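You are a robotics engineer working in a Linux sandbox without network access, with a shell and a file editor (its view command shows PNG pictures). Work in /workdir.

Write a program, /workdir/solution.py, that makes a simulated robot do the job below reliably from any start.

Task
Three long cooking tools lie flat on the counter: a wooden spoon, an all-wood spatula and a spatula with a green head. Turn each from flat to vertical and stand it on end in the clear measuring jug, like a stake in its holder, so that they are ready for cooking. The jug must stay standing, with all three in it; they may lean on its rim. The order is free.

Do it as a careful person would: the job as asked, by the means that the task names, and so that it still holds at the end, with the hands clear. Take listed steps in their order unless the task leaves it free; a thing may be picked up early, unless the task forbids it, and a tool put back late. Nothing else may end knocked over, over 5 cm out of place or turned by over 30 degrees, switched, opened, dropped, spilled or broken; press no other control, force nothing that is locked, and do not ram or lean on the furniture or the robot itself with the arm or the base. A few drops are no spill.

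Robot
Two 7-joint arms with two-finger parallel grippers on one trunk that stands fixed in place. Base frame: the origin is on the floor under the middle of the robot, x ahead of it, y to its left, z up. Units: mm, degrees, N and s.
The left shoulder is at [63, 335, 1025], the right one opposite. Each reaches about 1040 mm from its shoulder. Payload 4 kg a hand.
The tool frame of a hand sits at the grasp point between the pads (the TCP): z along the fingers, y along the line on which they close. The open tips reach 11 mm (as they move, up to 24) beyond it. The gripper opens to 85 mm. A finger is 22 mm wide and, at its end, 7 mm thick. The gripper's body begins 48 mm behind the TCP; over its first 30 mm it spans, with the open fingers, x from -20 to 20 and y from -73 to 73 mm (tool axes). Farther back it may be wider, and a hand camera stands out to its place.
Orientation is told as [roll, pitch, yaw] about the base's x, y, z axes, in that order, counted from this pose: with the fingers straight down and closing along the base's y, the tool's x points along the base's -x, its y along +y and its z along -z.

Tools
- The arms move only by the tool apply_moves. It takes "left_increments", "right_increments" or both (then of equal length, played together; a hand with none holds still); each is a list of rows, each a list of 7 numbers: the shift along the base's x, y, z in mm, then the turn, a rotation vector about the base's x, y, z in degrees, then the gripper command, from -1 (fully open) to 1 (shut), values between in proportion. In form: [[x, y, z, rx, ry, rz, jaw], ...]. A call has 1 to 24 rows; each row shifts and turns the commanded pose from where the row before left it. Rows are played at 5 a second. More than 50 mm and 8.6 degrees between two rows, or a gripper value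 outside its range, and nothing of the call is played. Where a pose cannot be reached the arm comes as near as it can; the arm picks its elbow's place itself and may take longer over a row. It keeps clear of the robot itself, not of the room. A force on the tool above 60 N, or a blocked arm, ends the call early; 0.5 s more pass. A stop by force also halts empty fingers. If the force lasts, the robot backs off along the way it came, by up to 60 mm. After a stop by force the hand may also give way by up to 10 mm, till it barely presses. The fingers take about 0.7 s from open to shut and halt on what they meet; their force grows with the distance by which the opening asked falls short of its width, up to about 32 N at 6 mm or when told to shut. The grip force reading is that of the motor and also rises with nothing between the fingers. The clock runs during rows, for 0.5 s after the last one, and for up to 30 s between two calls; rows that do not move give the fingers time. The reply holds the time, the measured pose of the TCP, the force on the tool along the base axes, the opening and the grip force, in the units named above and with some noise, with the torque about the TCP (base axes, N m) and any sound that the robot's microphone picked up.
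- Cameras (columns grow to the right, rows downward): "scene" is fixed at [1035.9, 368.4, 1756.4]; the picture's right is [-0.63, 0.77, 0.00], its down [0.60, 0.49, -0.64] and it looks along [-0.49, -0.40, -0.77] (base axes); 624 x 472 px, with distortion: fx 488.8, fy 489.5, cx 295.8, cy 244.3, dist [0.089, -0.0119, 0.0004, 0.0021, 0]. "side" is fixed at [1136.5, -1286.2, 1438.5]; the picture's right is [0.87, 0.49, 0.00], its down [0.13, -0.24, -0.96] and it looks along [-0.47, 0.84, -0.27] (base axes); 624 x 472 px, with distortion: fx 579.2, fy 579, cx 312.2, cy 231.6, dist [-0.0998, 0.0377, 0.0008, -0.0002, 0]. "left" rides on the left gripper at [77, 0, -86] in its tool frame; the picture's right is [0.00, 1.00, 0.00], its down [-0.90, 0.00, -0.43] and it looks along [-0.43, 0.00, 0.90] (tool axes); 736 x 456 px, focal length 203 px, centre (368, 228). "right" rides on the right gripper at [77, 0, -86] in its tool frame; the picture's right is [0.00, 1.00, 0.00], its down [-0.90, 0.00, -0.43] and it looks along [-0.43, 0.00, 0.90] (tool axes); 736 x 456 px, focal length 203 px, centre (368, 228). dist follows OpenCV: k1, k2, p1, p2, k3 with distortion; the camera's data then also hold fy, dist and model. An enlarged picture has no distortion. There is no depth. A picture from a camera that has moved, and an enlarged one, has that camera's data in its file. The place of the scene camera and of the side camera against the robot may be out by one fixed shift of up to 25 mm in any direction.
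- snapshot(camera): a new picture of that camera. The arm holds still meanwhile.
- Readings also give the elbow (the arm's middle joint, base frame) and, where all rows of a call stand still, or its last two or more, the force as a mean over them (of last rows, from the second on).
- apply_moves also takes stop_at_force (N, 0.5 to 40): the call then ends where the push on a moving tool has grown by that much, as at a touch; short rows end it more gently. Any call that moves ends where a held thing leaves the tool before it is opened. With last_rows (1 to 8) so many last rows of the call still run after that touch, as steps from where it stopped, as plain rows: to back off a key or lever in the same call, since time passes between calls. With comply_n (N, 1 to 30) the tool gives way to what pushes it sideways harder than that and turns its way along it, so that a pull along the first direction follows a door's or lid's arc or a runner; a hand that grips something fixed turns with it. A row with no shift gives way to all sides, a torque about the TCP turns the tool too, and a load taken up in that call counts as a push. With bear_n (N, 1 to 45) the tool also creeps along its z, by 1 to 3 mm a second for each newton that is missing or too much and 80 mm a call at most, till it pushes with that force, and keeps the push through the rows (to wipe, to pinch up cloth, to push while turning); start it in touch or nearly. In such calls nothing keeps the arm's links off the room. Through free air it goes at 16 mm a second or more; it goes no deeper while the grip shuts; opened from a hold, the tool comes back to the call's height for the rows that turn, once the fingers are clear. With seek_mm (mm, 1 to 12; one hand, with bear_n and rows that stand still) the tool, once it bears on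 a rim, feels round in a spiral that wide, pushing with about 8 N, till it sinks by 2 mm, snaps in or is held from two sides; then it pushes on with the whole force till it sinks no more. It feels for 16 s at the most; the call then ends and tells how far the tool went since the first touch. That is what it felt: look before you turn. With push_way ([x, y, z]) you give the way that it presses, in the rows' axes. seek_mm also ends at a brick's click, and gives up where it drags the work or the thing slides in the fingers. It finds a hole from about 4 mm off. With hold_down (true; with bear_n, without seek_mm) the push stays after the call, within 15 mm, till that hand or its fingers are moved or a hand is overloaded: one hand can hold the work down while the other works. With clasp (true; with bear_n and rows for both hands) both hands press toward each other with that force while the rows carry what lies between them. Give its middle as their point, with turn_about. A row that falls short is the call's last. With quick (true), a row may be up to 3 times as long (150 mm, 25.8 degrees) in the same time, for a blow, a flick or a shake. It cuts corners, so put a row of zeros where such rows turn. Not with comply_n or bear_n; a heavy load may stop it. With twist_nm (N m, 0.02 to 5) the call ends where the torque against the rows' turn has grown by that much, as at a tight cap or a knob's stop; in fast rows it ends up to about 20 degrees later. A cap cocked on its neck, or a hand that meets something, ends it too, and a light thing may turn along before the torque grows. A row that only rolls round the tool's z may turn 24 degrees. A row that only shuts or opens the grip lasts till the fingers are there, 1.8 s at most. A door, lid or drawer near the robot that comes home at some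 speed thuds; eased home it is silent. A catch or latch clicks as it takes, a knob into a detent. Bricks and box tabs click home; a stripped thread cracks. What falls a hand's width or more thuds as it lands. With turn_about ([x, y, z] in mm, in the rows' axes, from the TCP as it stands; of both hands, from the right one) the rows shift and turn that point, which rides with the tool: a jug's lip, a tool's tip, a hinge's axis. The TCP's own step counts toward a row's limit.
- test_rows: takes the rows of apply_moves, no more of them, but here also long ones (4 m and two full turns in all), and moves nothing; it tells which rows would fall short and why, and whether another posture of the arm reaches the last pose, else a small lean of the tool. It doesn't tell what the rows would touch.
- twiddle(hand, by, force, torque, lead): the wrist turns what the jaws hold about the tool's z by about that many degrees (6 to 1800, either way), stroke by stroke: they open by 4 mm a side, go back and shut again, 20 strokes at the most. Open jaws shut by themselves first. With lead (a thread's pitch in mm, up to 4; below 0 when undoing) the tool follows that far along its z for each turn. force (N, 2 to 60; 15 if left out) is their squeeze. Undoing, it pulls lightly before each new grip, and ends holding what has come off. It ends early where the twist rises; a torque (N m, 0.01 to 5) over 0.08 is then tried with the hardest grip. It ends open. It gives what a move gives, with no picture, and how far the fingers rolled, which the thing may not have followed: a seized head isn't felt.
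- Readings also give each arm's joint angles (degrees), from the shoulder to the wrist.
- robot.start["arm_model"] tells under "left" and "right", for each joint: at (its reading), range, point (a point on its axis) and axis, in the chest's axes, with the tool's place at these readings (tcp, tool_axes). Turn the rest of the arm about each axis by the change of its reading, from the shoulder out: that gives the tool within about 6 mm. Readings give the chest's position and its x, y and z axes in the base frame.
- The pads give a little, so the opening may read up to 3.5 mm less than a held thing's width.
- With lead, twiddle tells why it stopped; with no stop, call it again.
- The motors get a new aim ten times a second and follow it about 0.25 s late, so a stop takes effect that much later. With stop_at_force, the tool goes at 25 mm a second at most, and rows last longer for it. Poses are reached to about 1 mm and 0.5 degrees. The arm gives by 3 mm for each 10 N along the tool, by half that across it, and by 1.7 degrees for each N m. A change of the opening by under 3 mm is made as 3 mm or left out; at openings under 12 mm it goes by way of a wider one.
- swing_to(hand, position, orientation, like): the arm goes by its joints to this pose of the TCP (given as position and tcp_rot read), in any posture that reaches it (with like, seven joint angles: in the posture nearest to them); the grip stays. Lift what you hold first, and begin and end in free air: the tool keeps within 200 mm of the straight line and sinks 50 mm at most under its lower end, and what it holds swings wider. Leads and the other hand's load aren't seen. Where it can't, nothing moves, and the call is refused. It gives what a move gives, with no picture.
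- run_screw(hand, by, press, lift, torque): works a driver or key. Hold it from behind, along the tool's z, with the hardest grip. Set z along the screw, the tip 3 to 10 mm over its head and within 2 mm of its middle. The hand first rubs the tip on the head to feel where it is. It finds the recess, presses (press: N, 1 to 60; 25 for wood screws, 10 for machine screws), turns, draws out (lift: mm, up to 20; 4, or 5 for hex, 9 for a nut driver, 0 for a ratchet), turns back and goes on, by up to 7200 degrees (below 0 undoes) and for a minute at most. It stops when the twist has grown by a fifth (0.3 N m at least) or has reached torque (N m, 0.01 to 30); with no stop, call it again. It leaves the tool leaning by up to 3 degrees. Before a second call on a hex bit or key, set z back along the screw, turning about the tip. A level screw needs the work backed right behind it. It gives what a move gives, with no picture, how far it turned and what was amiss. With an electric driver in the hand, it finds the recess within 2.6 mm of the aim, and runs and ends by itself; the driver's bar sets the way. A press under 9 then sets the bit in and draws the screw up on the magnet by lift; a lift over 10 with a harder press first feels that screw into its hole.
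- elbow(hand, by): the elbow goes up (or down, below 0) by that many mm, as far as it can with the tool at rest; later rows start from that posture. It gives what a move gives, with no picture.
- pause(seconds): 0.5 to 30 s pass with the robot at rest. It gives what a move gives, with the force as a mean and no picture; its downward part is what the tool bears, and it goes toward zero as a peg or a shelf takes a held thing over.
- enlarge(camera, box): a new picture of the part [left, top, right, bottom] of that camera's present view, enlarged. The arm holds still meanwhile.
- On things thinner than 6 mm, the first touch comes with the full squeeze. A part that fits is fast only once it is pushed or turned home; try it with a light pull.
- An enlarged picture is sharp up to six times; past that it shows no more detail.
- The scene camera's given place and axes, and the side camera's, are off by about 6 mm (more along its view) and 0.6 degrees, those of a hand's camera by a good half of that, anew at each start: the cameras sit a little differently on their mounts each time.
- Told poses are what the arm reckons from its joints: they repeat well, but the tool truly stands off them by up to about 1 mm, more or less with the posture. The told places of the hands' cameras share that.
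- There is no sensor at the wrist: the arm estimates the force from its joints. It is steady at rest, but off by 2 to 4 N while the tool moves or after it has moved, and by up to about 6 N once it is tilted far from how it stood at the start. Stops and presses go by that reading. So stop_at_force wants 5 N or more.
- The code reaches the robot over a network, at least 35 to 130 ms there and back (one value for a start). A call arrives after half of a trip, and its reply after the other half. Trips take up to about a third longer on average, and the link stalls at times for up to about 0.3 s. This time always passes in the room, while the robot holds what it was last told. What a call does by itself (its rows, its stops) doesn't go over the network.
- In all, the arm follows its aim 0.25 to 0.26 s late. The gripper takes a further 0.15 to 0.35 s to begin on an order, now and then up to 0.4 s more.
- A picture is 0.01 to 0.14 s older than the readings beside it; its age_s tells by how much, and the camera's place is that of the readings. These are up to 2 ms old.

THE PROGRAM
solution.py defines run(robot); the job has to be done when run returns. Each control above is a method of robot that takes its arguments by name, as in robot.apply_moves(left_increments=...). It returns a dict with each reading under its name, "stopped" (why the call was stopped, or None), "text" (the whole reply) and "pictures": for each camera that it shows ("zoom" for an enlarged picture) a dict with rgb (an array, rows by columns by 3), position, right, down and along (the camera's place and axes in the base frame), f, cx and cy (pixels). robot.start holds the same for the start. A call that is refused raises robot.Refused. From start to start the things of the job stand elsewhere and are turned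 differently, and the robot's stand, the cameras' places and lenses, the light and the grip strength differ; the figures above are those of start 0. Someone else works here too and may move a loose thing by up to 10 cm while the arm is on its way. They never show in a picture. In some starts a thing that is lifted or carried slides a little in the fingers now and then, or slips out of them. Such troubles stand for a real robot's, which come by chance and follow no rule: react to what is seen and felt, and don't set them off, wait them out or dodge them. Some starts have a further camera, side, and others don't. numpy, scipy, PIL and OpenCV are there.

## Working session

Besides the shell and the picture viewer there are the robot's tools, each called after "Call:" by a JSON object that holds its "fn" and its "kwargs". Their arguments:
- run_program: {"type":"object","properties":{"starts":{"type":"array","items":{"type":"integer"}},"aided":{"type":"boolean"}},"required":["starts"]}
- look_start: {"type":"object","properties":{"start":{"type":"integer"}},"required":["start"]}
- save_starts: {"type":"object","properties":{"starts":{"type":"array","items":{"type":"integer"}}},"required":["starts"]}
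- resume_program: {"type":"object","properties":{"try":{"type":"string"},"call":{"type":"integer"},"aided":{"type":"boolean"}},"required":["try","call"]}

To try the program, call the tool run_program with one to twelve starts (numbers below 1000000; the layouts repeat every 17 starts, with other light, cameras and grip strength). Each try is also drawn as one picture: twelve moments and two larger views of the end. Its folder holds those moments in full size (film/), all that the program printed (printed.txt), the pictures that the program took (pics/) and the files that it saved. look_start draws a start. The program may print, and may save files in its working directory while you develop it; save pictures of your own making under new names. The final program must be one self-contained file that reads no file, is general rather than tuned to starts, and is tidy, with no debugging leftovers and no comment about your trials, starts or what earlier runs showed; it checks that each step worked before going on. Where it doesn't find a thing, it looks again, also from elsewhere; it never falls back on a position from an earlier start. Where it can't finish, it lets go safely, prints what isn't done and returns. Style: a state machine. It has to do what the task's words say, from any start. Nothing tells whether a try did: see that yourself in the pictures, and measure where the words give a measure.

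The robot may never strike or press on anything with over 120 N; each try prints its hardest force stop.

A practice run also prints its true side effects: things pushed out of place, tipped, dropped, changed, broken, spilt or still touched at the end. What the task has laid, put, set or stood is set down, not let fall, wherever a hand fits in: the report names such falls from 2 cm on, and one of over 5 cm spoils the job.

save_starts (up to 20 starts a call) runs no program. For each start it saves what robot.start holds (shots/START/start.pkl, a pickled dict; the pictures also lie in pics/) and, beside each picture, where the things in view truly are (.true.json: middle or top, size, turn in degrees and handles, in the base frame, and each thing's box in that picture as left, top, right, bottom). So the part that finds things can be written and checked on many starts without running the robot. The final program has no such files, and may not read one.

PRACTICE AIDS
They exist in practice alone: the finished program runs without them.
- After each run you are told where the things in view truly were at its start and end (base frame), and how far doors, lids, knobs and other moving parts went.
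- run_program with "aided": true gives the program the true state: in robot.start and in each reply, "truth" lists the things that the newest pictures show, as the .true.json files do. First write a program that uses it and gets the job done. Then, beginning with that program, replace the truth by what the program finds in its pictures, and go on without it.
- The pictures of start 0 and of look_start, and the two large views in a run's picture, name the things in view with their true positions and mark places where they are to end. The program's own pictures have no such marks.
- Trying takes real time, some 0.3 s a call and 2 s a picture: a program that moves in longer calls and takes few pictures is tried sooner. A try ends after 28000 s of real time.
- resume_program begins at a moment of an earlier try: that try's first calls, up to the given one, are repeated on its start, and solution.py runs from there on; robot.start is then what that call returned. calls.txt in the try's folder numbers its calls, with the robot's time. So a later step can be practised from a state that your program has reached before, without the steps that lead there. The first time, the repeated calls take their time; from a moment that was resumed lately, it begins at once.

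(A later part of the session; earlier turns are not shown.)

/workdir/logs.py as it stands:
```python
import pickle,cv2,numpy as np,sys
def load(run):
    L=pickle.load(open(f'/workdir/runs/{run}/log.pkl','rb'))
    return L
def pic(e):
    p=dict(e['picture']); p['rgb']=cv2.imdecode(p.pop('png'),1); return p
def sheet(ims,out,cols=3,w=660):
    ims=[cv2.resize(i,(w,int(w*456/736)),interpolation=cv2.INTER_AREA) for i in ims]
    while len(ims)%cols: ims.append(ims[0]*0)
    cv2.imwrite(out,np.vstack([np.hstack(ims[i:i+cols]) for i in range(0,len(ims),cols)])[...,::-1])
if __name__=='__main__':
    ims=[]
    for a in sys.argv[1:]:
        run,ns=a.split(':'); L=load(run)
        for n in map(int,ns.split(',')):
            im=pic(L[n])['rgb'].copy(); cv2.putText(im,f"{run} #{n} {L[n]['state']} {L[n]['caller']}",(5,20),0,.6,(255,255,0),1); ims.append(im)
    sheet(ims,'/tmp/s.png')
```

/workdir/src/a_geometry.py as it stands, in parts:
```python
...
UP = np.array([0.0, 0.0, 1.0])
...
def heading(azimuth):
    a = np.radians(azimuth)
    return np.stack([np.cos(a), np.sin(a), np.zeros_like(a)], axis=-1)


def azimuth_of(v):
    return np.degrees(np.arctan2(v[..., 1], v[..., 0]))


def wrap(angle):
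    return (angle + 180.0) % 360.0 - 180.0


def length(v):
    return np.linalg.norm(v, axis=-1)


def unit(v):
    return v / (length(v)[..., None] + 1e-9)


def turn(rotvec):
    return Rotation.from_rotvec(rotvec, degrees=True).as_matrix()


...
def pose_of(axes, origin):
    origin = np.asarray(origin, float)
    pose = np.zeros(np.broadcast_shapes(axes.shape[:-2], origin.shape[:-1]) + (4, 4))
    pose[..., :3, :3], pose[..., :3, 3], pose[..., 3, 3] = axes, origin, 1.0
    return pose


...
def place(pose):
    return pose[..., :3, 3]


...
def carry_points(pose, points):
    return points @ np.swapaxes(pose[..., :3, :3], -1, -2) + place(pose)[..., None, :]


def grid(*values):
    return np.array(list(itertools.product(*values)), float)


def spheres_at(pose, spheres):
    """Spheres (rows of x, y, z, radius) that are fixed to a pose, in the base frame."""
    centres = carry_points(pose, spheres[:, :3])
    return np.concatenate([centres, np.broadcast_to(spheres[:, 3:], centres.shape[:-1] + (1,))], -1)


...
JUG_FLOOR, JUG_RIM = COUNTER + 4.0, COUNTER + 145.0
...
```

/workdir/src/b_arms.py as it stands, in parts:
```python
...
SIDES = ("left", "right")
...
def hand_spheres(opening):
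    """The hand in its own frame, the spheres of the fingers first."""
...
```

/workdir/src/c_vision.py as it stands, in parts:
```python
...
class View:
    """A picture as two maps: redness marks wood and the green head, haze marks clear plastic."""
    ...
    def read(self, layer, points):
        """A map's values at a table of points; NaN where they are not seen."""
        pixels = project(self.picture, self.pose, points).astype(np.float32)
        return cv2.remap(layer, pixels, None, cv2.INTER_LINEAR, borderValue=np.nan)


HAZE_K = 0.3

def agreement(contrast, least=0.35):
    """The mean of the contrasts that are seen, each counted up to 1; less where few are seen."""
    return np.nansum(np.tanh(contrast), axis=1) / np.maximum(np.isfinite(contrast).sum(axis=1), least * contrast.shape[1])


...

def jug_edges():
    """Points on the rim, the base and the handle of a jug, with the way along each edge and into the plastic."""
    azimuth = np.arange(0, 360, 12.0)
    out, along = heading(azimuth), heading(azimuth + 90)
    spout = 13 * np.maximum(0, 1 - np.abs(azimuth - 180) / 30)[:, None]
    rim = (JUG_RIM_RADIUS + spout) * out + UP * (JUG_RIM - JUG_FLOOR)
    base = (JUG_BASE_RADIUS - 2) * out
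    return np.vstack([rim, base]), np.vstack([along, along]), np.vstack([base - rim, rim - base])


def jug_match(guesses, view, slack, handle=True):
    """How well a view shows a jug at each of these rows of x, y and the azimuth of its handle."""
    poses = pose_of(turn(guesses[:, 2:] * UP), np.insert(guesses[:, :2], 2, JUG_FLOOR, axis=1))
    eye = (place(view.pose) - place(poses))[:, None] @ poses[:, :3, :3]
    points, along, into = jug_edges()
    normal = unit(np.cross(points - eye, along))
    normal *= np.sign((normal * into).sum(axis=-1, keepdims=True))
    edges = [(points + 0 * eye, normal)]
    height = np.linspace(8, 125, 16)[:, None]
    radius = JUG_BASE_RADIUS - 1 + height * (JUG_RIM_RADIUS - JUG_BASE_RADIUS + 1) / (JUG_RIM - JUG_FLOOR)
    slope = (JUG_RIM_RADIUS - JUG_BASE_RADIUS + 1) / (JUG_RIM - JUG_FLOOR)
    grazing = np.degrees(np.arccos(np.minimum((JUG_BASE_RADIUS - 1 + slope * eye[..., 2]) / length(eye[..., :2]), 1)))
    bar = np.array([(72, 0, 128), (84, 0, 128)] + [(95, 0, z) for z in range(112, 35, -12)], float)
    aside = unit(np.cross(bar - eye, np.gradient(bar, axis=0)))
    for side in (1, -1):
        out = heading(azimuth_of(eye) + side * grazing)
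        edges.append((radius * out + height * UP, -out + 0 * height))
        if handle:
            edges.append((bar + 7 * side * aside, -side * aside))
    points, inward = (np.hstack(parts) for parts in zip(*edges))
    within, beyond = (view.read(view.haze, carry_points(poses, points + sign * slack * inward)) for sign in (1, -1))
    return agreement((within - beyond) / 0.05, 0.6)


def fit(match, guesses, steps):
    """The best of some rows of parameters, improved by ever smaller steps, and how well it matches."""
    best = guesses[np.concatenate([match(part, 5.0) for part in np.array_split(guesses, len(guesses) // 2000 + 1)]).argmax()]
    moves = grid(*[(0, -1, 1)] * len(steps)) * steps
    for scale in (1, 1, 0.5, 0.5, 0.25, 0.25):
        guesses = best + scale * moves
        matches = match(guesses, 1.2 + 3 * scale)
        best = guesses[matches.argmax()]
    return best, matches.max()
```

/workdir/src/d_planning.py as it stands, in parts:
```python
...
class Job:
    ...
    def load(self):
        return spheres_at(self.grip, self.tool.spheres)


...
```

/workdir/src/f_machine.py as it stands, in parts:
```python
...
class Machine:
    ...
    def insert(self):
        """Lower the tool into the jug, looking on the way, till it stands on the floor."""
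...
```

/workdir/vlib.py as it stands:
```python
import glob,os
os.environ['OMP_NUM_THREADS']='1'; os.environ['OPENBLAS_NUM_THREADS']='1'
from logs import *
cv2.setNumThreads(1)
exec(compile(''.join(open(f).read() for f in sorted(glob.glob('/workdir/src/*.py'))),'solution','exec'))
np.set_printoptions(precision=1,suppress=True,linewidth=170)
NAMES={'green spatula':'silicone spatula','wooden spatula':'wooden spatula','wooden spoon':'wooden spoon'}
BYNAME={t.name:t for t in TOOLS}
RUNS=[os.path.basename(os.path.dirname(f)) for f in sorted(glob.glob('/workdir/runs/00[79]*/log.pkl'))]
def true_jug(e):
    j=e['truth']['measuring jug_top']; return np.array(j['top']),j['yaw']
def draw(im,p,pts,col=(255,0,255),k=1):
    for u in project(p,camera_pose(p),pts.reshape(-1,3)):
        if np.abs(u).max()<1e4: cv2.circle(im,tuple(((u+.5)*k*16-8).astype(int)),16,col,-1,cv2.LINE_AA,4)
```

```bash
cd /workdir; python - <<'E'
import re
s=open('src/c_vision.py').read()
s=s.replace('''    poses = pose_of(turn(guesses[:, 2:] * UP), np.insert(guesses[:, :2], 2, JUG_FLOOR, axis=1))''','''    poses = pose_of(turn(guesses[:, 3:] * UP), guesses[:, :3])''')
s=s.replace("/ 0.05, 0.6)","/ HAZE_S, 0.6)").replace("HAZE_K = 0.3","HAZE_K, HAZE_S = 0.3, 0.05")
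open('src/c_vision.py','w').write(s)
E
cat >> vlib.py <<'E'
def view(e):
    return View(pic(e),np.vstack([spheres_at(e['hands'][s],hand_spheres(e['openings'][s])) for s in SIDES]))
E
cat > tj.py <<'E'
from vlib import *
import vlib,time
for a in sys.argv[1:]:
    vlib.HAZE_K,vlib.HAZE_S,dz=map(float,a.split(','))
    res=[]
    for run in RUNS:
        L=load(run)
        for n,e in enumerate(L):
            if e['caller']!='see_jug' or e['state']=='insert': continue
            v=view(e); c,y=true_jug(e); ray=unit(c+UP*70-place(v.pose))
            g=grid(c[0]+np.arange(-42,43,6),c[1]+np.arange(-42,43,6),(919,),(y,))
            b,m=fit(lambda q,s:jug_match(q,v,s),g,(4,4,dz,6))
            far=g[length(g[:,:2]-b[:2])>20]; b2,m2=fit(lambda q,s:jug_match(q,v,s)-(length(q[:,:2]-b[:2])<15),far,(4,4,dz,6))
            d=unit(ray*(1,1,0)); err=b[:3]-c
            res.append((err@d,err@np.cross(UP,d),err[2],wrap(b[3]-y),m,m2))
            if length(b[:2]-c[:2])>12 or m<.3 or m2>.9*m: print(run,n,np.round(res[-1],2).tolist())
    res=np.array(res); np.set_printoptions(precision=2)
    print(a,len(res),'mean',res.mean(0),'sd',res.std(0),'min m',res[:,4].min().round(2),'ratio',(res[:,5]/res[:,4]).mean().round(3))
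E
time python tj.py 0,.05,0 0.15,.05,0 0.3,.05,0 0.5,.05,0 0.15,.05,4 0.15,.03,4 0.15,.08,4
```

```text
007_start0 17 [3.36, 1.3, 0.0, -13.5, 0.19, 0.25]
007_start0 22 [42.01, -6.32, 0.0, 7.5, 0.25, 0.3]
007_start1 13 [46.15, -23.13, 0.0, 1.5, 0.17, 0.17]
007_start1 18 [43.78, -15.9, 0.0, 3.0, 0.21, 0.17]
007_start1 44 [3.46, -1.01, 0.0, 3.0, 0.3, 0.19]
007_start1 49 [3.46, -1.01, 0.0, 3.0, 0.31, 0.28]
007_start15 11 [1.78, 4.1, 0.0, 7.5, 0.24, 0.21]
007_start15 16 [-10.29, 12.25, 0.0, 0.0, 0.23, 0.3]
007_start6 17 [43.41, 2.22, 0.0, 6.0, 0.17, 0.16]
007_start6 22 [-23.1, 32.93, 0.0, -3.0, 0.15, 0.21]
007_start6 33 [0.97, -5.57, 0.0, 0.0, 0.31, 0.29]
007_start6 38 [0.4, -6.39, 0.0, 0.0, 0.28, 0.21]
007_start7 36 [-34.98, 13.13, 0.0, 3.0, 0.24, 0.28]
007_start7 41 [3.57, -16.38, 0.0, 4.5, 0.3, 0.27]
007_start7 47 [3.57, -16.38, 0.0, 4.5, 0.3, 0.2]
007_start7 52 [11.9, 21.03, 0.0, -1.5, 0.15, 0.26]
007_start7 58 [41.98, 18.73, 0.0, 4.5, 0.17, 0.21]
007_start7 63 [45.82, 20.52, 0.0, 7.5, 0.17, 0.24]
007_start9 48 [6.77, -21.15, 0.0, 1.5, 0.31, 0.39]
009_start18 6 [0.43, -6.39, 0.0, 1.5, 0.26, 0.21]
009_start18 11 [-0.57, -0.82, 0.0, -1.5, 0.29, 0.21]
009_start18 22 [10.57, 1.17, 0.0, 6.0, 0.19, 0.13]
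009_start18 31 [-0.36, -4.23, 0.0, 3.0, 0.23, 0.22]
009_start18 36 [-4.7, -5.28, 0.0, -1.5, 0.23, 0.21]
009_start19 6 [5.73, -2.85, 0.0, -3.0, 0.29, 0.18]
009_start19 28 [2.28, -8.29, 0.0, 4.5, 0.25, 0.28]
009_start19 33 [0.88, 8.2, 0.0, -12.0, 0.23, 0.19]
009_start21 28 [28.96, -16.92, 0.0, 0.0, 0.26, 0.14]
009_start21 33 [-6.33, -23.24, 0.0, -6.0, 0.2, 0.22]
009_start22 17 [11.39, 0.58, 0.0, 3.0, 0.16, 0.26]
009_start22 28 [7.01, -21.7, 0.0, -3.0, 0.23, 0.24]
009_start25 6 [-33.83, -10.26, 0.0, -3.0, 0.33, 0.24]
009_start25 65 [11.47, 4.04, 0.0, -3.0, 0.63, 0.35]
009_start26 6 [5.97, 10.5, 0.0, -9.0, 0.44, 0.27]
009_start26 24 [2.7, -1.65, 0.0, 12.0, 0.29, 0.23]
009_start26 35 [4.35, 1.03, 0.0, 1.5, 0.29, 0.28]
009_start28 17 [18.97, -0.54, 0.0, -12.0, 0.23, 0.25]
009_start28 22 [43.03, -22.11, 0.0, -4.5, 0.29, 0.22]
009_start28 33 [5.13, -6.14, 0.0, -6.0, 0.31, 0.32]
009_start30 6 [15.35, -6.44, 0.0, 1.5, 0.55, 0.26]
009_start30 11 [12.86, -3.83, 0.0, 1.5, 0.54, 0.31]
009_start30 17 [36.43, 13.44, 0.0, -4.5, 0.2, 0.28]
009_start30 22 [38.16, 15.91, 0.0, -1.5, 0.26, 0.15]
009_start30 33 [-3.36, -1.3, 0.0, 0.0, 0.29, 0.27]
009_start30 38 [-1.97, -1.07, 0.0, 3.0, 0.33, 0.31]
009_start31 17 [11.87, -4.0, 0.0, -4.5, 0.42, 0.24]
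009_start32 35 [-0.08, -25.08, 0.0, -1.5, 0.15, 0.15]
009_start32 40 [-20.76, -32.39, 0.0, -3.0, 0.18, 0.17]
009_start33 23 [10.98, -5.23, 0.0, 1.5, 0.28, 0.22]
009_start33 28 [10.33, -9.65, 0.0, -3.0, 0.27, 0.18]
009_start33 39 [24.88, 33.85, 0.0, -3.0, 0.26, 0.22]
009_start33 44 [18.57, 37.04, 0.0, -1.5, 0.26, 0.23]
0,.05,0 107 mean [ 6.07 -0.23  0.   -0.03  0.36  0.25] sd [14.13 10.83  0.    4.99  0.13  0.05] min m 0.15 ratio 0.772
007_start7 41 [4.25, 2.64, 0.0, -1.5, 0.25, 0.27]
009_start21 28 [-1.45, -6.92, 0.0, 4.5, 0.27, 0.17]
009_start28 17 [8.8, -2.15, 0.0, 0.0, 0.29, 0.21]
009_start30 6 [14.01, -4.65, 0.0, -1.5, 0.63, 0.23]
009_start30 11 [13.84, -3.66, 0.0, 1.5, 0.62, 0.27]
009_start32 35 [40.69, -5.4, 0.0, -4.5, 0.17, 0.17]
009_start32 40 [-23.0, -35.21, 0.0, 0.0, 0.14, 0.2]
009_start33 28 [10.98, -5.23, 0.0, 0.0, 0.38, 0.25]
0.15,.05,0 107 mean [ 3.33 -0.33  0.    0.53  0.46  0.26] sd [6.33 5.02 0.   4.51 0.11 0.06] min m 0.14 ratio 0.602
009_start20 17 [8.63, 8.64, 0.0, -9.0, 0.54, 0.37]
009_start20 22 [8.63, 8.64, 0.0, 1.5, 0.58, 0.41]
009_start30 6 [13.03, -4.82, 0.0, -1.5, 0.67, 0.22]
009_start30 11 [13.84, -3.66, 0.0, 1.5, 0.67, 0.24]
009_start32 35 [-3.07, -0.75, 0.0, 3.0, 0.28, 0.36]
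009_start32 40 [-30.23, 10.55, 0.0, 6.0, 0.2, 0.3]
0.3,.05,0 107 mean [2.1  0.31 0.   0.11 0.52 0.28] sd [5.65 3.71 0.   4.06 0.09 0.05] min m 0.2 ratio 0.561
007_start9 48 [8.91, -21.78, 0.0, 1.5, 0.29, 0.25]
007_start9 53 [26.65, -1.4, 0.0, 4.5, 0.34, 0.56]
009_start20 22 [8.63, 8.64, 0.0, 1.5, 0.57, 0.42]
009_start30 6 [12.86, -3.83, 0.0, 9.0, 0.69, 0.26]
009_start30 11 [13.84, -3.66, 0.0, 3.0, 0.67, 0.31]
009_start32 35 [-3.82, 2.33, 0.0, 1.5, 0.4, 0.39]
009_start32 40 [-2.74, 3.24, 0.0, 3.0, 0.35, 0.33]
0.5,.05,0 107 mean [2.03 0.07 0.   0.08 0.55 0.3 ] sd [5.26 4.19 0.   4.25 0.08 0.06] min m 0.29 ratio 0.563
007_start0 6 [0.17, -0.99, 5.0, -3.0, 0.61, 0.59]
007_start0 11 [12.98, 1.26, -6.0, -3.0, 0.7, 0.54]
007_start0 63 [5.89, 2.31, -6.0, 0.0, 0.46, 0.43]
007_start2 21 [-3.19, -3.98, 2.0, -6.0, 0.41, 0.48]
007_start7 41 [9.32, 3.19, -4.0, -1.5, 0.27, 0.27]
007_start7 47 [12.31, 2.93, -9.0, -1.5, 0.3, 0.24]
009_start18 6 [-1.14, -1.64, -1.0, 1.5, 0.42, 0.4]
009_start18 11 [12.21, 0.03, -5.0, -1.5, 0.46, 0.4]
009_start19 22 [12.4, 3.89, -3.0, 7.5, 0.54, 0.42]
009_start19 28 [13.58, -0.72, -4.0, 0.0, 0.42, 0.33]
009_start19 33 [5.98, -1.13, 1.0, -6.0, 0.38, 0.35]
009_start20 22 [-1.39, 7.88, 3.0, -9.0, 0.55, 0.56]
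009_start25 34 [14.79, 2.52, -5.0, -1.5, 0.64, 0.62]
009_start25 65 [20.05, 1.48, -5.0, 1.5, 0.61, 0.66]
009_start26 6 [8.87, 9.24, -2.0, -9.0, 0.48, 0.3]
009_start26 11 [0.27, 2.99, 5.0, 3.0, 0.45, 0.46]
009_start28 17 [7.77, -4.97, 0.0, 1.5, 0.29, 0.28]
009_start28 22 [11.96, -2.24, -3.0, 0.0, 0.32, 0.28]
009_start30 6 [10.89, -4.18, 2.0, -1.5, 0.62, 0.57]
009_start30 11 [11.87, -4.01, 1.0, 1.5, 0.63, 0.57]
009_start31 22 [12.51, -1.89, -3.0, 1.5, 0.57, 0.23]
009_start32 35 [44.68, -5.73, -7.0, -4.5, 0.21, 0.14]
009_start32 40 [-19.85, -33.47, -4.0, -4.5, 0.18, 0.2]
009_start33 23 [15.73, -3.67, -5.0, 1.5, 0.45, 0.24]
009_start33 28 [17.13, -3.42, -6.0, 1.5, 0.4, 0.26]
009_start33 39 [14.34, -3.92, -4.0, 3.0, 0.42, 0.24]
009_start33 44 [15.73, -3.67, -6.0, 3.0, 0.44, 0.29]
0.15,.05,4 107 mean [ 6.23 -0.2  -2.88  0.25  0.48  0.33] sd [7.   4.77 3.4  4.36 0.1  0.11] min m 0.18 ratio 0.687
007_start0 6 [1.5, -2.78, 1.0, -10.5, 0.64, 0.64]
007_start0 11 [12.98, 1.26, -6.0, -3.0, 0.75, 0.56]
007_start2 21 [-3.19, -3.98, 2.0, -6.0, 0.48, 0.48]
007_start7 41 [12.31, 2.93, -8.0, -1.5, 0.34, 0.32]
007_start7 47 [12.31, 2.93, -9.0, -1.5, 0.38, 0.36]
007_start7 52 [12.31, 2.93, -9.0, -1.5, 0.37, 0.21]
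007_start9 48 [0.51, -20.22, 4.0, 1.5, 0.38, 0.5]
009_start18 6 [-6.46, -4.03, 0.0, 0.0, 0.45, 0.53]
009_start18 11 [-4.18, -0.75, 1.0, -7.5, 0.44, 0.5]
009_start19 17 [13.17, 4.54, -2.0, 12.0, 0.58, 0.46]
009_start19 22 [13.81, 3.77, -4.0, 7.5, 0.59, 0.43]
009_start20 17 [12.57, 9.33, -1.0, -9.0, 0.56, 0.55]
009_start20 22 [-1.39, 7.88, 3.0, -9.0, 0.6, 0.59]
009_start22 28 [11.79, 3.17, -6.0, 9.0, 0.45, 0.23]
009_start25 34 [13.63, 3.34, -5.0, -4.5, 0.69, 0.66]
009_start25 65 [30.41, 0.25, -9.0, -1.5, 0.65, 0.72]
009_start25 70 [9.5, 3.7, 0.0, -3.0, 0.75, 0.67]
009_start26 11 [0.27, 2.99, 5.0, 3.0, 0.49, 0.51]
009_start28 17 [7.77, -4.97, 0.0, 1.5, 0.38, 0.36]
009_start28 22 [11.96, -2.24, -3.0, 0.0, 0.4, 0.35]
009_start28 33 [3.08, -5.25, 4.0, -9.0, 0.52, 0.49]
009_start30 6 [14.01, -4.65, -1.0, -1.5, 0.7, 0.59]
009_start30 11 [11.87, -4.01, 1.0, 1.5, 0.69, 0.61]
009_start31 22 [12.51, -1.89, -3.0, 0.0, 0.65, 0.3]
009_start32 13 [15.12, 0.64, -8.0, 0.0, 0.66, 0.63]
009_start32 35 [40.69, -5.4, -4.0, -4.5, 0.25, 0.23]
009_start32 40 [-36.21, -37.12, -12.0, 9.0, 0.3, 0.27]
009_start33 6 [11.63, 3.27, -8.0, 3.0, 0.55, 0.42]
009_start33 23 [17.13, -3.42, -7.0, 1.5, 0.55, 0.25]
009_start33 28 [14.59, -5.31, -4.0, 0.0, 0.49, 0.33]
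009_start33 39 [12.7, -2.78, -3.0, 3.0, 0.51, 0.34]
009_start33 44 [15.73, -3.67, -8.0, 3.0, 0.53, 0.3]
0.15,.03,4 107 mean [ 5.73 -0.44 -2.65 -0.15  0.55  0.38] sd [8.06 5.37 3.61 4.8  0.1  0.12] min m 0.25 ratio 0.692
007_start0 6 [0.17, -0.99, 5.0, -3.0, 0.54, 0.51]
007_start0 11 [14.14, 0.44, -5.0, -4.5, 0.62, 0.45]
007_start1 13 [10.58, 6.1, -8.0, -13.5, 0.23, 0.11]
007_start1 18 [12.39, 3.93, -8.0, 10.5, 0.27, 0.14]
007_start15 16 [2.02, 6.92, 0.0, 6.0, 0.28, 0.22]
007_start2 21 [-1.66, -2.69, 0.0, -4.5, 0.36, 0.39]
007_start7 36 [11.05, 0.03, -6.0, -9.0, 0.27, 0.17]
007_start7 41 [16.2, 1.58, -10.0, 0.0, 0.21, 0.22]
007_start7 47 [10.05, 0.11, -5.0, -4.5, 0.24, 0.19]
007_start7 52 [-4.68, 26.52, -3.0, 3.0, 0.14, 0.26]
007_start7 58 [7.35, 2.64, -5.0, 1.5, 0.29, 0.17]
007_start7 63 [8.29, 2.29, -6.0, 1.5, 0.29, 0.19]
007_start9 48 [0.51, -20.22, 4.0, 1.5, 0.28, 0.41]
007_start9 53 [13.84, -3.65, -8.0, 6.0, 0.54, 0.3]
007_start9 64 [-3.56, 0.55, 5.0, 0.0, 0.4, 0.36]
009_start18 6 [-1.14, -1.64, -1.0, 1.5, 0.35, 0.35]
009_start18 31 [-2.53, -4.75, 1.0, 6.0, 0.29, 0.22]
009_start18 36 [-0.36, -4.23, -1.0, 6.0, 0.28, 0.22]
009_start19 6 [12.44, -3.04, -9.0, -3.0, 0.35, 0.2]
009_start19 17 [12.4, 3.89, -3.0, -13.5, 0.43, 0.37]
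009_start19 22 [12.4, 3.89, -3.0, 7.5, 0.47, 0.36]
009_start19 28 [5.04, -0.78, 1.0, -6.0, 0.32, 0.32]
009_start19 33 [5.98, -1.13, 1.0, -6.0, 0.32, 0.29]
009_start20 17 [3.88, 6.78, 2.0, -7.5, 0.45, 0.43]
009_start20 28 [11.29, 4.19, -6.0, 0.0, 0.44, 0.2]
009_start20 33 [11.29, 4.19, -6.0, 0.0, 0.44, 0.21]
009_start21 28 [0.17, -5.38, 2.0, 4.5, 0.22, 0.14]
009_start21 33 [10.08, -1.54, -10.0, 1.5, 0.27, 0.19]
009_start22 17 [13.27, -1.96, -6.0, 7.5, 0.38, 0.35]
009_start22 28 [12.73, 2.82, -8.0, -1.5, 0.29, 0.17]
009_start25 22 [14.6, 3.6, -6.0, -4.5, 0.55, 0.47]
009_start25 34 [14.79, 2.52, -6.0, -1.5, 0.55, 0.55]
009_start25 65 [13.44, 4.39, -2.0, -3.0, 0.59, 0.53]
009_start25 70 [11.47, 4.04, -1.0, -3.0, 0.64, 0.56]
009_start26 6 [10.86, 9.06, -3.0, -9.0, 0.4, 0.23]
009_start28 17 [9.74, -2.49, -2.0, 1.5, 0.22, 0.24]
009_start28 22 [9.74, -2.49, -1.0, 0.0, 0.25, 0.23]
009_start30 6 [10.89, -4.18, 2.0, -1.5, 0.54, 0.49]
009_start30 11 [8.74, -3.54, 3.0, 1.5, 0.55, 0.5]
009_start30 17 [-2.45, 1.73, 2.0, 6.0, 0.27, 0.22]
009_start31 22 [12.51, -1.89, -3.0, 1.5, 0.46, 0.18]
009_start31 33 [12.44, -3.91, -6.0, -3.0, 0.42, 0.24]
009_start32 35 [39.53, -7.31, -2.0, 6.0, 0.13, 0.17]
009_start32 40 [8.8, 45.43, 0.0, 4.5, 0.17, 0.14]
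009_start33 23 [15.73, -3.67, -5.0, 1.5, 0.35, 0.17]
009_start33 28 [19.34, -3.74, -8.0, 1.5, 0.31, 0.2]
009_start33 39 [14.34, -3.92, -4.0, 3.0, 0.33, 0.22]
009_start33 44 [15.73, -3.67, -6.0, 3.0, 0.35, 0.22]
0.15,.08,4 107 mean [ 6.76  0.67 -3.16  0.5   0.39  0.27] sd [6.39 6.5  3.71 4.68 0.11 0.1 ] min m 0.13 ratio 0.714
real	0m22.593s
user	0m21.820s
sys	0m0.756s
```

```bash
cd /workdir; python - <<'E'
from vlib import *
for run in RUNS:
    L=load(run); prev=None; out=[]
    for n,e in enumerate(L):
        T={k:np.array(v.get('centre',v.get('top'))) for k,v in e['truth'].items() if k in('measuring jug_top',*NAMES.values())}
        if prev:
            for k in T:
                d=length(T[k]-prev[k])
                held=e['job'] and NAMES[e['job']['tool']]==k
                if d>(4 if 'jug' in k else 12) and not (held and e['state'] not in('grasp',)): out.append(f"{n}:{e['state']}:{k}:{d:.0f}")
        prev=T
    print(run,out)
E
cat > ts.py <<'E'
from vlib import *
import vlib,time
for a in sys.argv[1:]:
    vlib.HAZE_K,vlib.HAZE_S=map(float,a.split(','))
    res=[]; t0=time.time()
    for run in RUNS:
        L=load(run)
        for n,e in enumerate(L):
            if e['caller']!='survey' or e['camera']!='left' or 0<n<len(L)-4: continue
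            V=[view(e),view(L[n+1])]; c,y=true_jug(e)
            g=grid(range(470,1000,7),range(-330,400,7),(919,),(0,))
            both=lambda q,s,h=False:np.mean([jug_match(q,v,s,h) for v in V],axis=0)
            M=np.concatenate([both(p,5) for p in np.array_split(g,8)]); b=g[M.argmax()]; m=M.max(); m2=M[length(g-b)>30].max()
            R=[fit(lambda q,s:jug_match(q,v,s),b+grid((-6,0,6),(-6,0,6),(0,),range(0,360,8)),(4,4,0,6)) for v in V]
            B=np.array([r[0] for r in R]); err=B[:,:2]-c[:2]
            res.append((*err[0],*err[1],*err.mean(0),m,m2))
            print(run,n,err.ravel(),wrap(B[:,3]-y),np.round([m,m2,R[0][1],R[1][1]],2).tolist())
    res=np.array(res); np.set_printoptions(precision=2)
    print(a,len(res),'mean',res.mean(0),'sd',res.std(0),time.time()-t0)
E
time python ts.py 0.35,.05
```

```text
007_start0 []
007_start1 ['9:grasp:silicone spatula:61']
007_start12 []
007_start15 []
007_start2 []
007_start6 []
007_start7 []
007_start9 ['9:grasp:silicone spatula:85']
009_start18 []
009_start19 []
009_start20 []
009_start21 []
009_start22 []
009_start25 []
009_start26 ['15:grasp:wooden spoon:65']
009_start28 []
009_start30 ['38:release:wooden spatula:12']
009_start31 []
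009_start32 ['4:grasp:silicone spatula:59']
009_start33 ['15:grasp:wooden spatula:77']
007_start0 0 [4. 4. 4. 0.] [-3.5 -0.5] [0.59, 0.28, 0.6, 0.57]
007_start0 66 [4. 5. 7. 4.] [-2. -2.] [0.43, 0.28, 0.53, 0.52]
007_start1 0 [0. 3. 3. 9.] [-3.  1.] [0.49, 0.41, 0.5, 0.56]
007_start12 0 [ 3.  2. -2.  2.] [0.5 7. ] [0.57, 0.38, 0.6, 0.6]
007_start15 0 [-2.  8.  0.  3.] [-34.5  60. ] [0.62, 0.36, 0.52, 0.62]
007_start2 0 [-3. -2. -5. -5.] [ 41.5 -21. ] [0.55, 0.31, 0.49, 0.58]
007_start2 51 [ 1. -1. -2. -3.] [-24.5  20.5] [0.52, 0.33, 0.49, 0.59]
007_start6 0 [-1. -2. -3. -2.] [4.5 3. ] [0.67, 0.28, 0.6, 0.52]
007_start6 41 [-3. -2. -4. -2.] [-34.   62.5] [0.48, 0.3, 0.43, 0.46]
007_start7 0 [ 2.  1. -2.  0.] [  2.5 109.5] [0.61, 0.38, 0.62, 0.52]
007_start7 66 [ 3.  0. -2.  0.] [ 2.5 38.5] [0.5, 0.41, 0.52, 0.48]
007_start9 0 [11.  3.  2. -6.] [-1.  2.] [0.53, 0.29, 0.6, 0.55]
009_start18 0 [-1. -6.  3.  5.] [ -2. 152.] [0.44, 0.39, 0.55, 0.53]
009_start18 39 [ 1. -4.  3.  7.] [   3.  -131.5] [0.42, 0.35, 0.38, 0.44]
009_start19 0 [-2. -2.  0.  1.] [ 41.5 -21. ] [0.6, 0.33, 0.53, 0.58]
009_start19 36 [ 2. -1.  1.  2.] [   8. -136.] [0.5, 0.33, 0.55, 0.55]
009_start20 0 [ 4.  4. -1.  9.] [ 3.5 -8. ] [0.59, 0.37, 0.54, 0.59]
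009_start20 36 [4. 4. 1. 9.] [ 5. -6.] [0.43, 0.38, 0.5, 0.56]
009_start21 0 [-1. -2. -2. -9.] [ 4.  61.5] [0.61, 0.27, 0.55, 0.56]
009_start21 36 [  0.  -1.  -5. -12.] [ 7.  61.5] [0.5, 0.29, 0.55, 0.49]
009_start22 0 [ 3. -1. -4.  5.] [ 3.5 -4.5] [0.64, 0.3, 0.55, 0.55]
009_start25 0 [4. 2. 0. 4.] [-46.5   8. ] [0.56, 0.28, 0.56, 0.59]
009_start25 73 [ 4.  3.  9. 10.] [ 3.  31.5] [0.51, 0.33, 0.59, 0.45]
009_start26 0 [-5. -1.  6. 13.] [  5. 100.] [0.46, 0.29, 0.5, 0.62]
009_start26 43 [-8. -1.  8. 18.] [-31.  104.5] [0.4, 0.3, 0.47, 0.55]
009_start28 0 [ 6. -3. -8. -3.] [ 5. 80.] [0.61, 0.27, 0.63, 0.62]
009_start28 36 [11. -4. -8. -3.] [-14.5  80. ] [0.48, 0.29, 0.55, 0.57]
009_start30 0 [-2.  1. 12.  2.] [ 2.5 -1. ] [0.57, 0.31, 0.55, 0.64]
009_start30 41 [-1.  2. 12.  2.] [19.  0.] [0.49, 0.32, 0.53, 0.6]
009_start31 0 [ 6. -4. -2. -1.] [0. 3.] [0.55, 0.33, 0.58, 0.6]
009_start31 36 [ 6. -4. -2. -1.] [-1.5  3. ] [0.45, 0.31, 0.57, 0.59]
009_start32 0 [-1.  3. -2.  3.] [-34.5  -1. ] [0.61, 0.39, 0.57, 0.62]
009_start32 43 [ 1.  2. -2.  5.] [ 8.5 -2.5] [0.44, 0.36, 0.46, 0.55]
009_start33 0 [ 6. -5. -6.  2.] [-1.  2.] [0.4, 0.36, 0.58, 0.46]
009_start33 47 [-2. -4. -4.  2.] [-172.5    5. ] [0.35, 0.35, 0.3, 0.45]
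0.35,.05 35 mean [ 1.54 -0.09  0.14  2.    0.84  0.96  0.52  0.33] sd [4.02 3.24 5.   5.9  2.67 3.69 0.08 0.04] 8.33764123916626
real	0m8.659s
user	0m8.229s
sys	0m0.428s
```

```bash
cd /workdir; cat > t6.py <<'E'
from vlib import *
import vlib
vlib.HAZE_K=.35
ims=[]
for run,n in [('009_start33',0),('009_start33',47),('009_start18',0),('007_start1',0),('009_start26',0)]:
    L=load(run); V=[view(L[n]),view(L[n+1])]; c,y=true_jug(L[n])
    g=grid(range(470,1000,7),range(-330,400,7),(919,),(0,))
    M=np.concatenate([np.mean([jug_match(p,v,5,False) for v in V],axis=0) for p in np.array_split(g,8)]); b=g[M.argmax()]; far=length(g-b)>30; b2=g[far][M[far].argmax()]
    for v in V:
        h=np.nan_to_num(np.clip(110+600*(v.haze-np.nanmedian(v.haze[100:350,200:500])),0,255)).astype(np.uint8); im=np.dstack([h]*3).copy()
        for q,col in((b,(0,255,0)),(b2,(255,0,0))):
            a=np.arange(0,360,20.); draw(im,v.picture,q[:3]+50*heading(a),col); draw(im,v.picture,q[:3]+60*heading(a)+UP*141,col)
        ims.append(im)
    ims.append(V[0].picture['rgb'])
sheet(ims,'/tmp/s.png',w=620)
E
python t6.py
```

```text
(no output)
```

View /tmp/s.png

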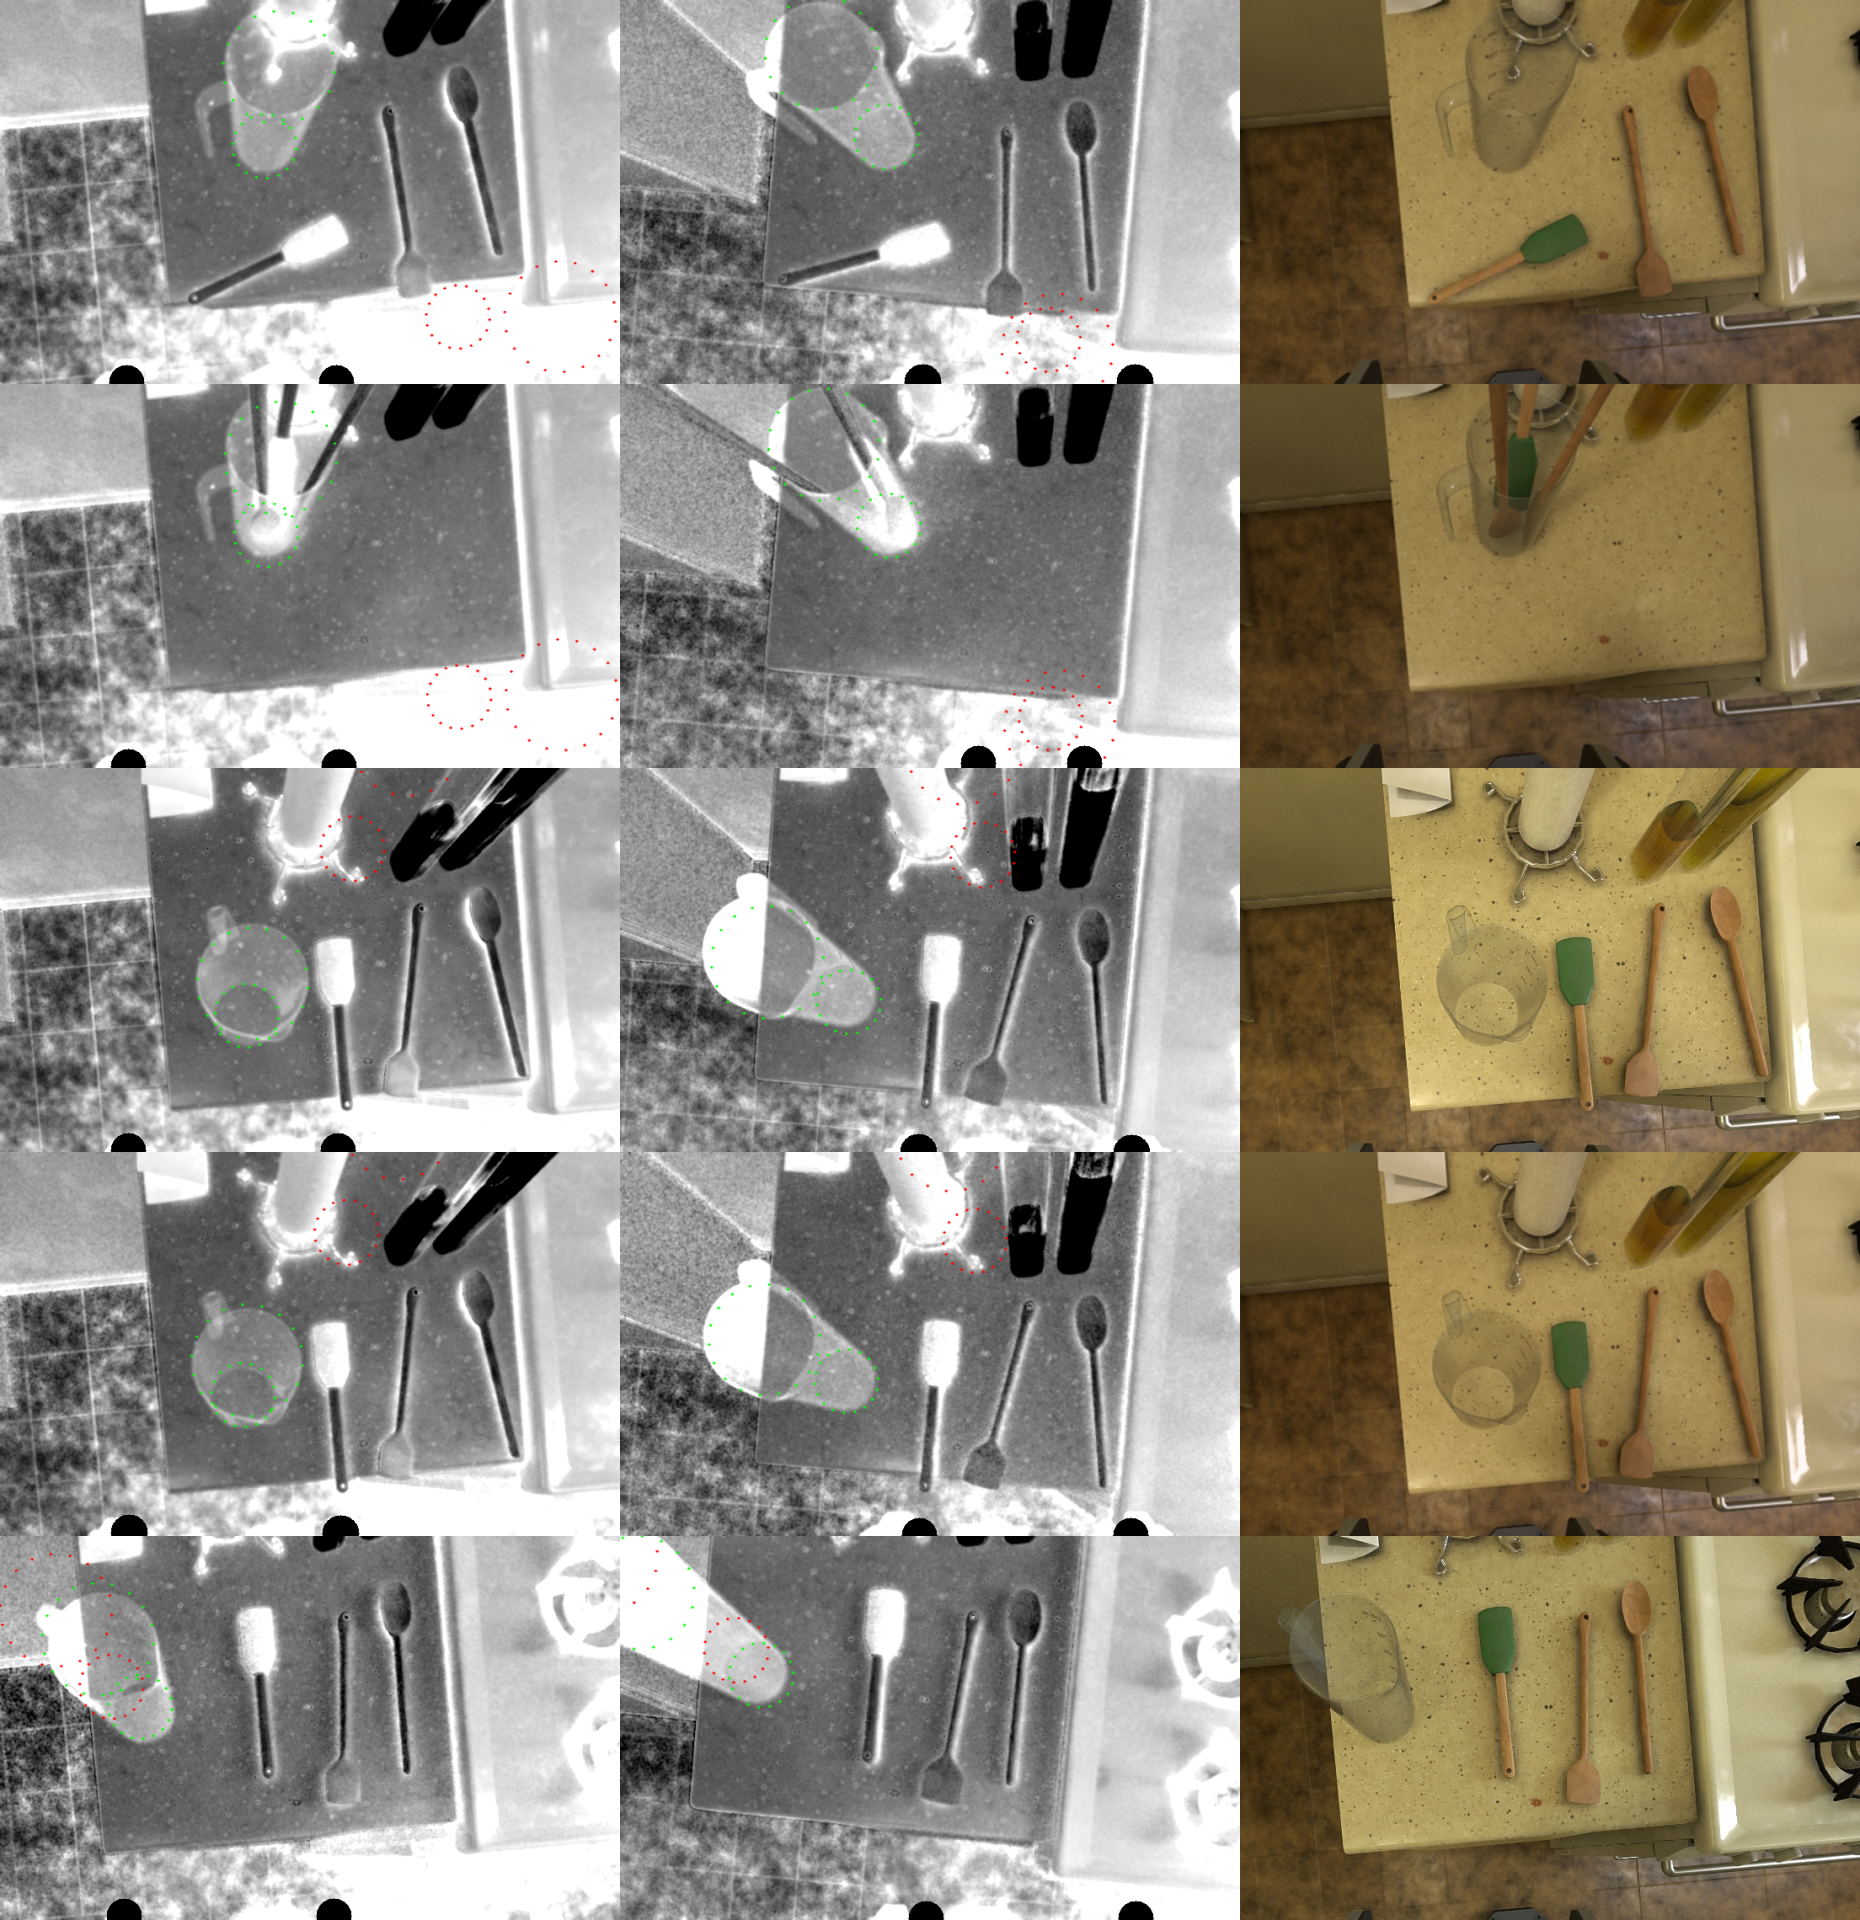

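```bash
cd /workdir; python - <<'E'
s=open('src/c_vision.py').read()
a=s.index('def jug_edges():'); b=s.index('def fit(')
s=s[:a]+'''P = dict(rb=49., zb=0., rr=60., zr=141., sp=13., sw=30., wb=51., hx=95., hx2=94., hz=128., hr=7., k=3., eps=.04, blur=1.)


def jug_edges(eye):
    """The edges of a jug as seen from eyes in its own frame: points, the way along them and the way into the plastic."""
    azimuth = np.arange(0, 360, 10.0)
    spout = P["sp"] * np.maximum(0, 1 - np.abs(azimuth - 180) / P["sw"])[:, None]
    rim = (P["rr"] + spout) * heading(azimuth) + UP * P["zr"]
    base = P["rb"] * heading(azimuth) + UP * P["zb"]
    edges = [(rim, np.gradient(rim, axis=0), base - rim), (base, np.gradient(base, axis=0), rim - base)]
    flare = (P["rr"] - P["wb"]) / P["zr"]
    grazing = np.degrees(np.arccos(np.minimum((P["wb"] + flare * eye[..., 2]) / length(eye[..., :2]), 1)))
    bar = np.array([(68, 0, P["hz"]), (76, 0, P["hz"]), (84, 0, P["hz"] - 1), (P["hx"] - 4, 0, P["hz"] - 6)]
                   + list(np.linspace((P["hx"], 0, 112), (P["hx2"], 0, 38), 10)), float)
    for side in (1, -1):
        out = heading(azimuth_of(eye) + side * grazing)
        wall = UP + flare * out
        edges.append((P["wb"] * out + np.linspace(8, 125, 18)[:, None] * wall, wall, -out))
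        aside = side * unit(np.cross(bar - eye, np.gradient(bar, axis=0)))
        edges.append((bar + P["hr"] * aside, np.gradient(bar, axis=0), -aside))
    return [np.hstack(parts) for parts in zip(*(np.broadcast_arrays(eye, *edge) for edge in edges))][1:]


def jug_match(guesses, view, slack):
    """How well a view shows a jug at each of these rows of x, y and the azimuth of its handle."""
    poses = pose_of(turn(guesses[:, 2:] * UP), np.insert(guesses[:, :2], 2, JUG_FLOOR, axis=1))
    eye = (place(view.pose) - place(poses))[:, None] @ poses[:, :3, :3]
    points, along, into = jug_edges(eye)
    across = unit(np.cross(points - eye, along))
    across *= np.sign((across * into).sum(axis=-1, keepdims=True))
    step, drift = (view.read(view.haze, carry_points(poses, points + slack * way))
                   - view.read(view.haze, carry_points(poses, points - slack * way))
                   for way in (across, unit(np.cross(points - eye, across))))
    return agreement(step / (P["eps"] + P["k"] * np.abs(drift)), 0.6)


'''+s[b:]
s=s.replace("HAZE_K, HAZE_S = 0.3, 0.05","HAZE_K = 0.35")
open('src/c_vision.py','w').write(s)
E
cat > tune.py <<'E'
from vlib import *
import vlib,time
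D=[]
for run in RUNS[::2]:
    L=load(run)
    idx=[0,1]+[n for n,e in enumerate(L) if e['caller']=='see_jug' and e['state']=='aim'][:2]
    for n in idx:
        c,y=true_jug(L[n]); D.append([view(L[n]),np.array([c[0],c[1],y]),c])
def total(refit=True):
    t=[]
    for d in D:
        v,b,c=d
        g=b+grid((-1,0,1),(-1,0,1),(-2,0,2)); m=jug_match(g,v,1.6); t.append(m.max())
        if refit: d[1]=g[m.argmax()]
    return np.mean(t)
for d in D:
    d[1]=fit(lambda q,s:jug_match(q,d[0],s),d[1]+grid(range(-12,13,4),range(-12,13,4),(0,)),(3,3,0))[0]
best=total(); print(best)
for it in range(4):
    for k,st in dict(rb=1,zb=1.5,rr=1,zr=2,sp=2,sw=4,wb=1,hx=1.5,hx2=1.5,hz=2,hr=.7).items():
        for sg in(1,-1):
            P[k]+=sg*st; t=total(False)
            if t>best: best=total(); break
            P[k]-=sg*st
    best=total(); print(round(best,3),P)
E
time python tune.py
```

```text
0.45834790214703436
0.511 {'rb': 48.0, 'zb': -1.5, 'rr': 59.0, 'zr': 141.0, 'sp': 11.0, 'sw': 26.0, 'wb': 50.0, 'hx': 96.5, 'hx2': 94.0, 'hz': 128.0, 'hr': 7.7, 'k': 3.0, 'eps': 0.04, 'blur': 1.0}
0.521 {'rb': 47.0, 'zb': -3.0, 'rr': 59.0, 'zr': 141.0, 'sp': 13.0, 'sw': 26.0, 'wb': 50.0, 'hx': 95.0, 'hx2': 94.0, 'hz': 128.0, 'hr': 8.4, 'k': 3.0, 'eps': 0.04, 'blur': 1.0}
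0.521 {'rb': 47.0, 'zb': -3.0, 'rr': 59.0, 'zr': 141.0, 'sp': 13.0, 'sw': 26.0, 'wb': 50.0, 'hx': 96.5, 'hx2': 94.0, 'hz': 128.0, 'hr': 8.4, 'k': 3.0, 'eps': 0.04, 'blur': 1.0}
0.521 {'rb': 47.0, 'zb': -3.0, 'rr': 59.0, 'zr': 141.0, 'sp': 13.0, 'sw': 26.0, 'wb': 50.0, 'hx': 96.5, 'hx2': 94.0, 'hz': 128.0, 'hr': 8.4, 'k': 3.0, 'eps': 0.04, 'blur': 1.0}
real	0m5.841s
user	0m5.720s
sys	0m0.112s
```

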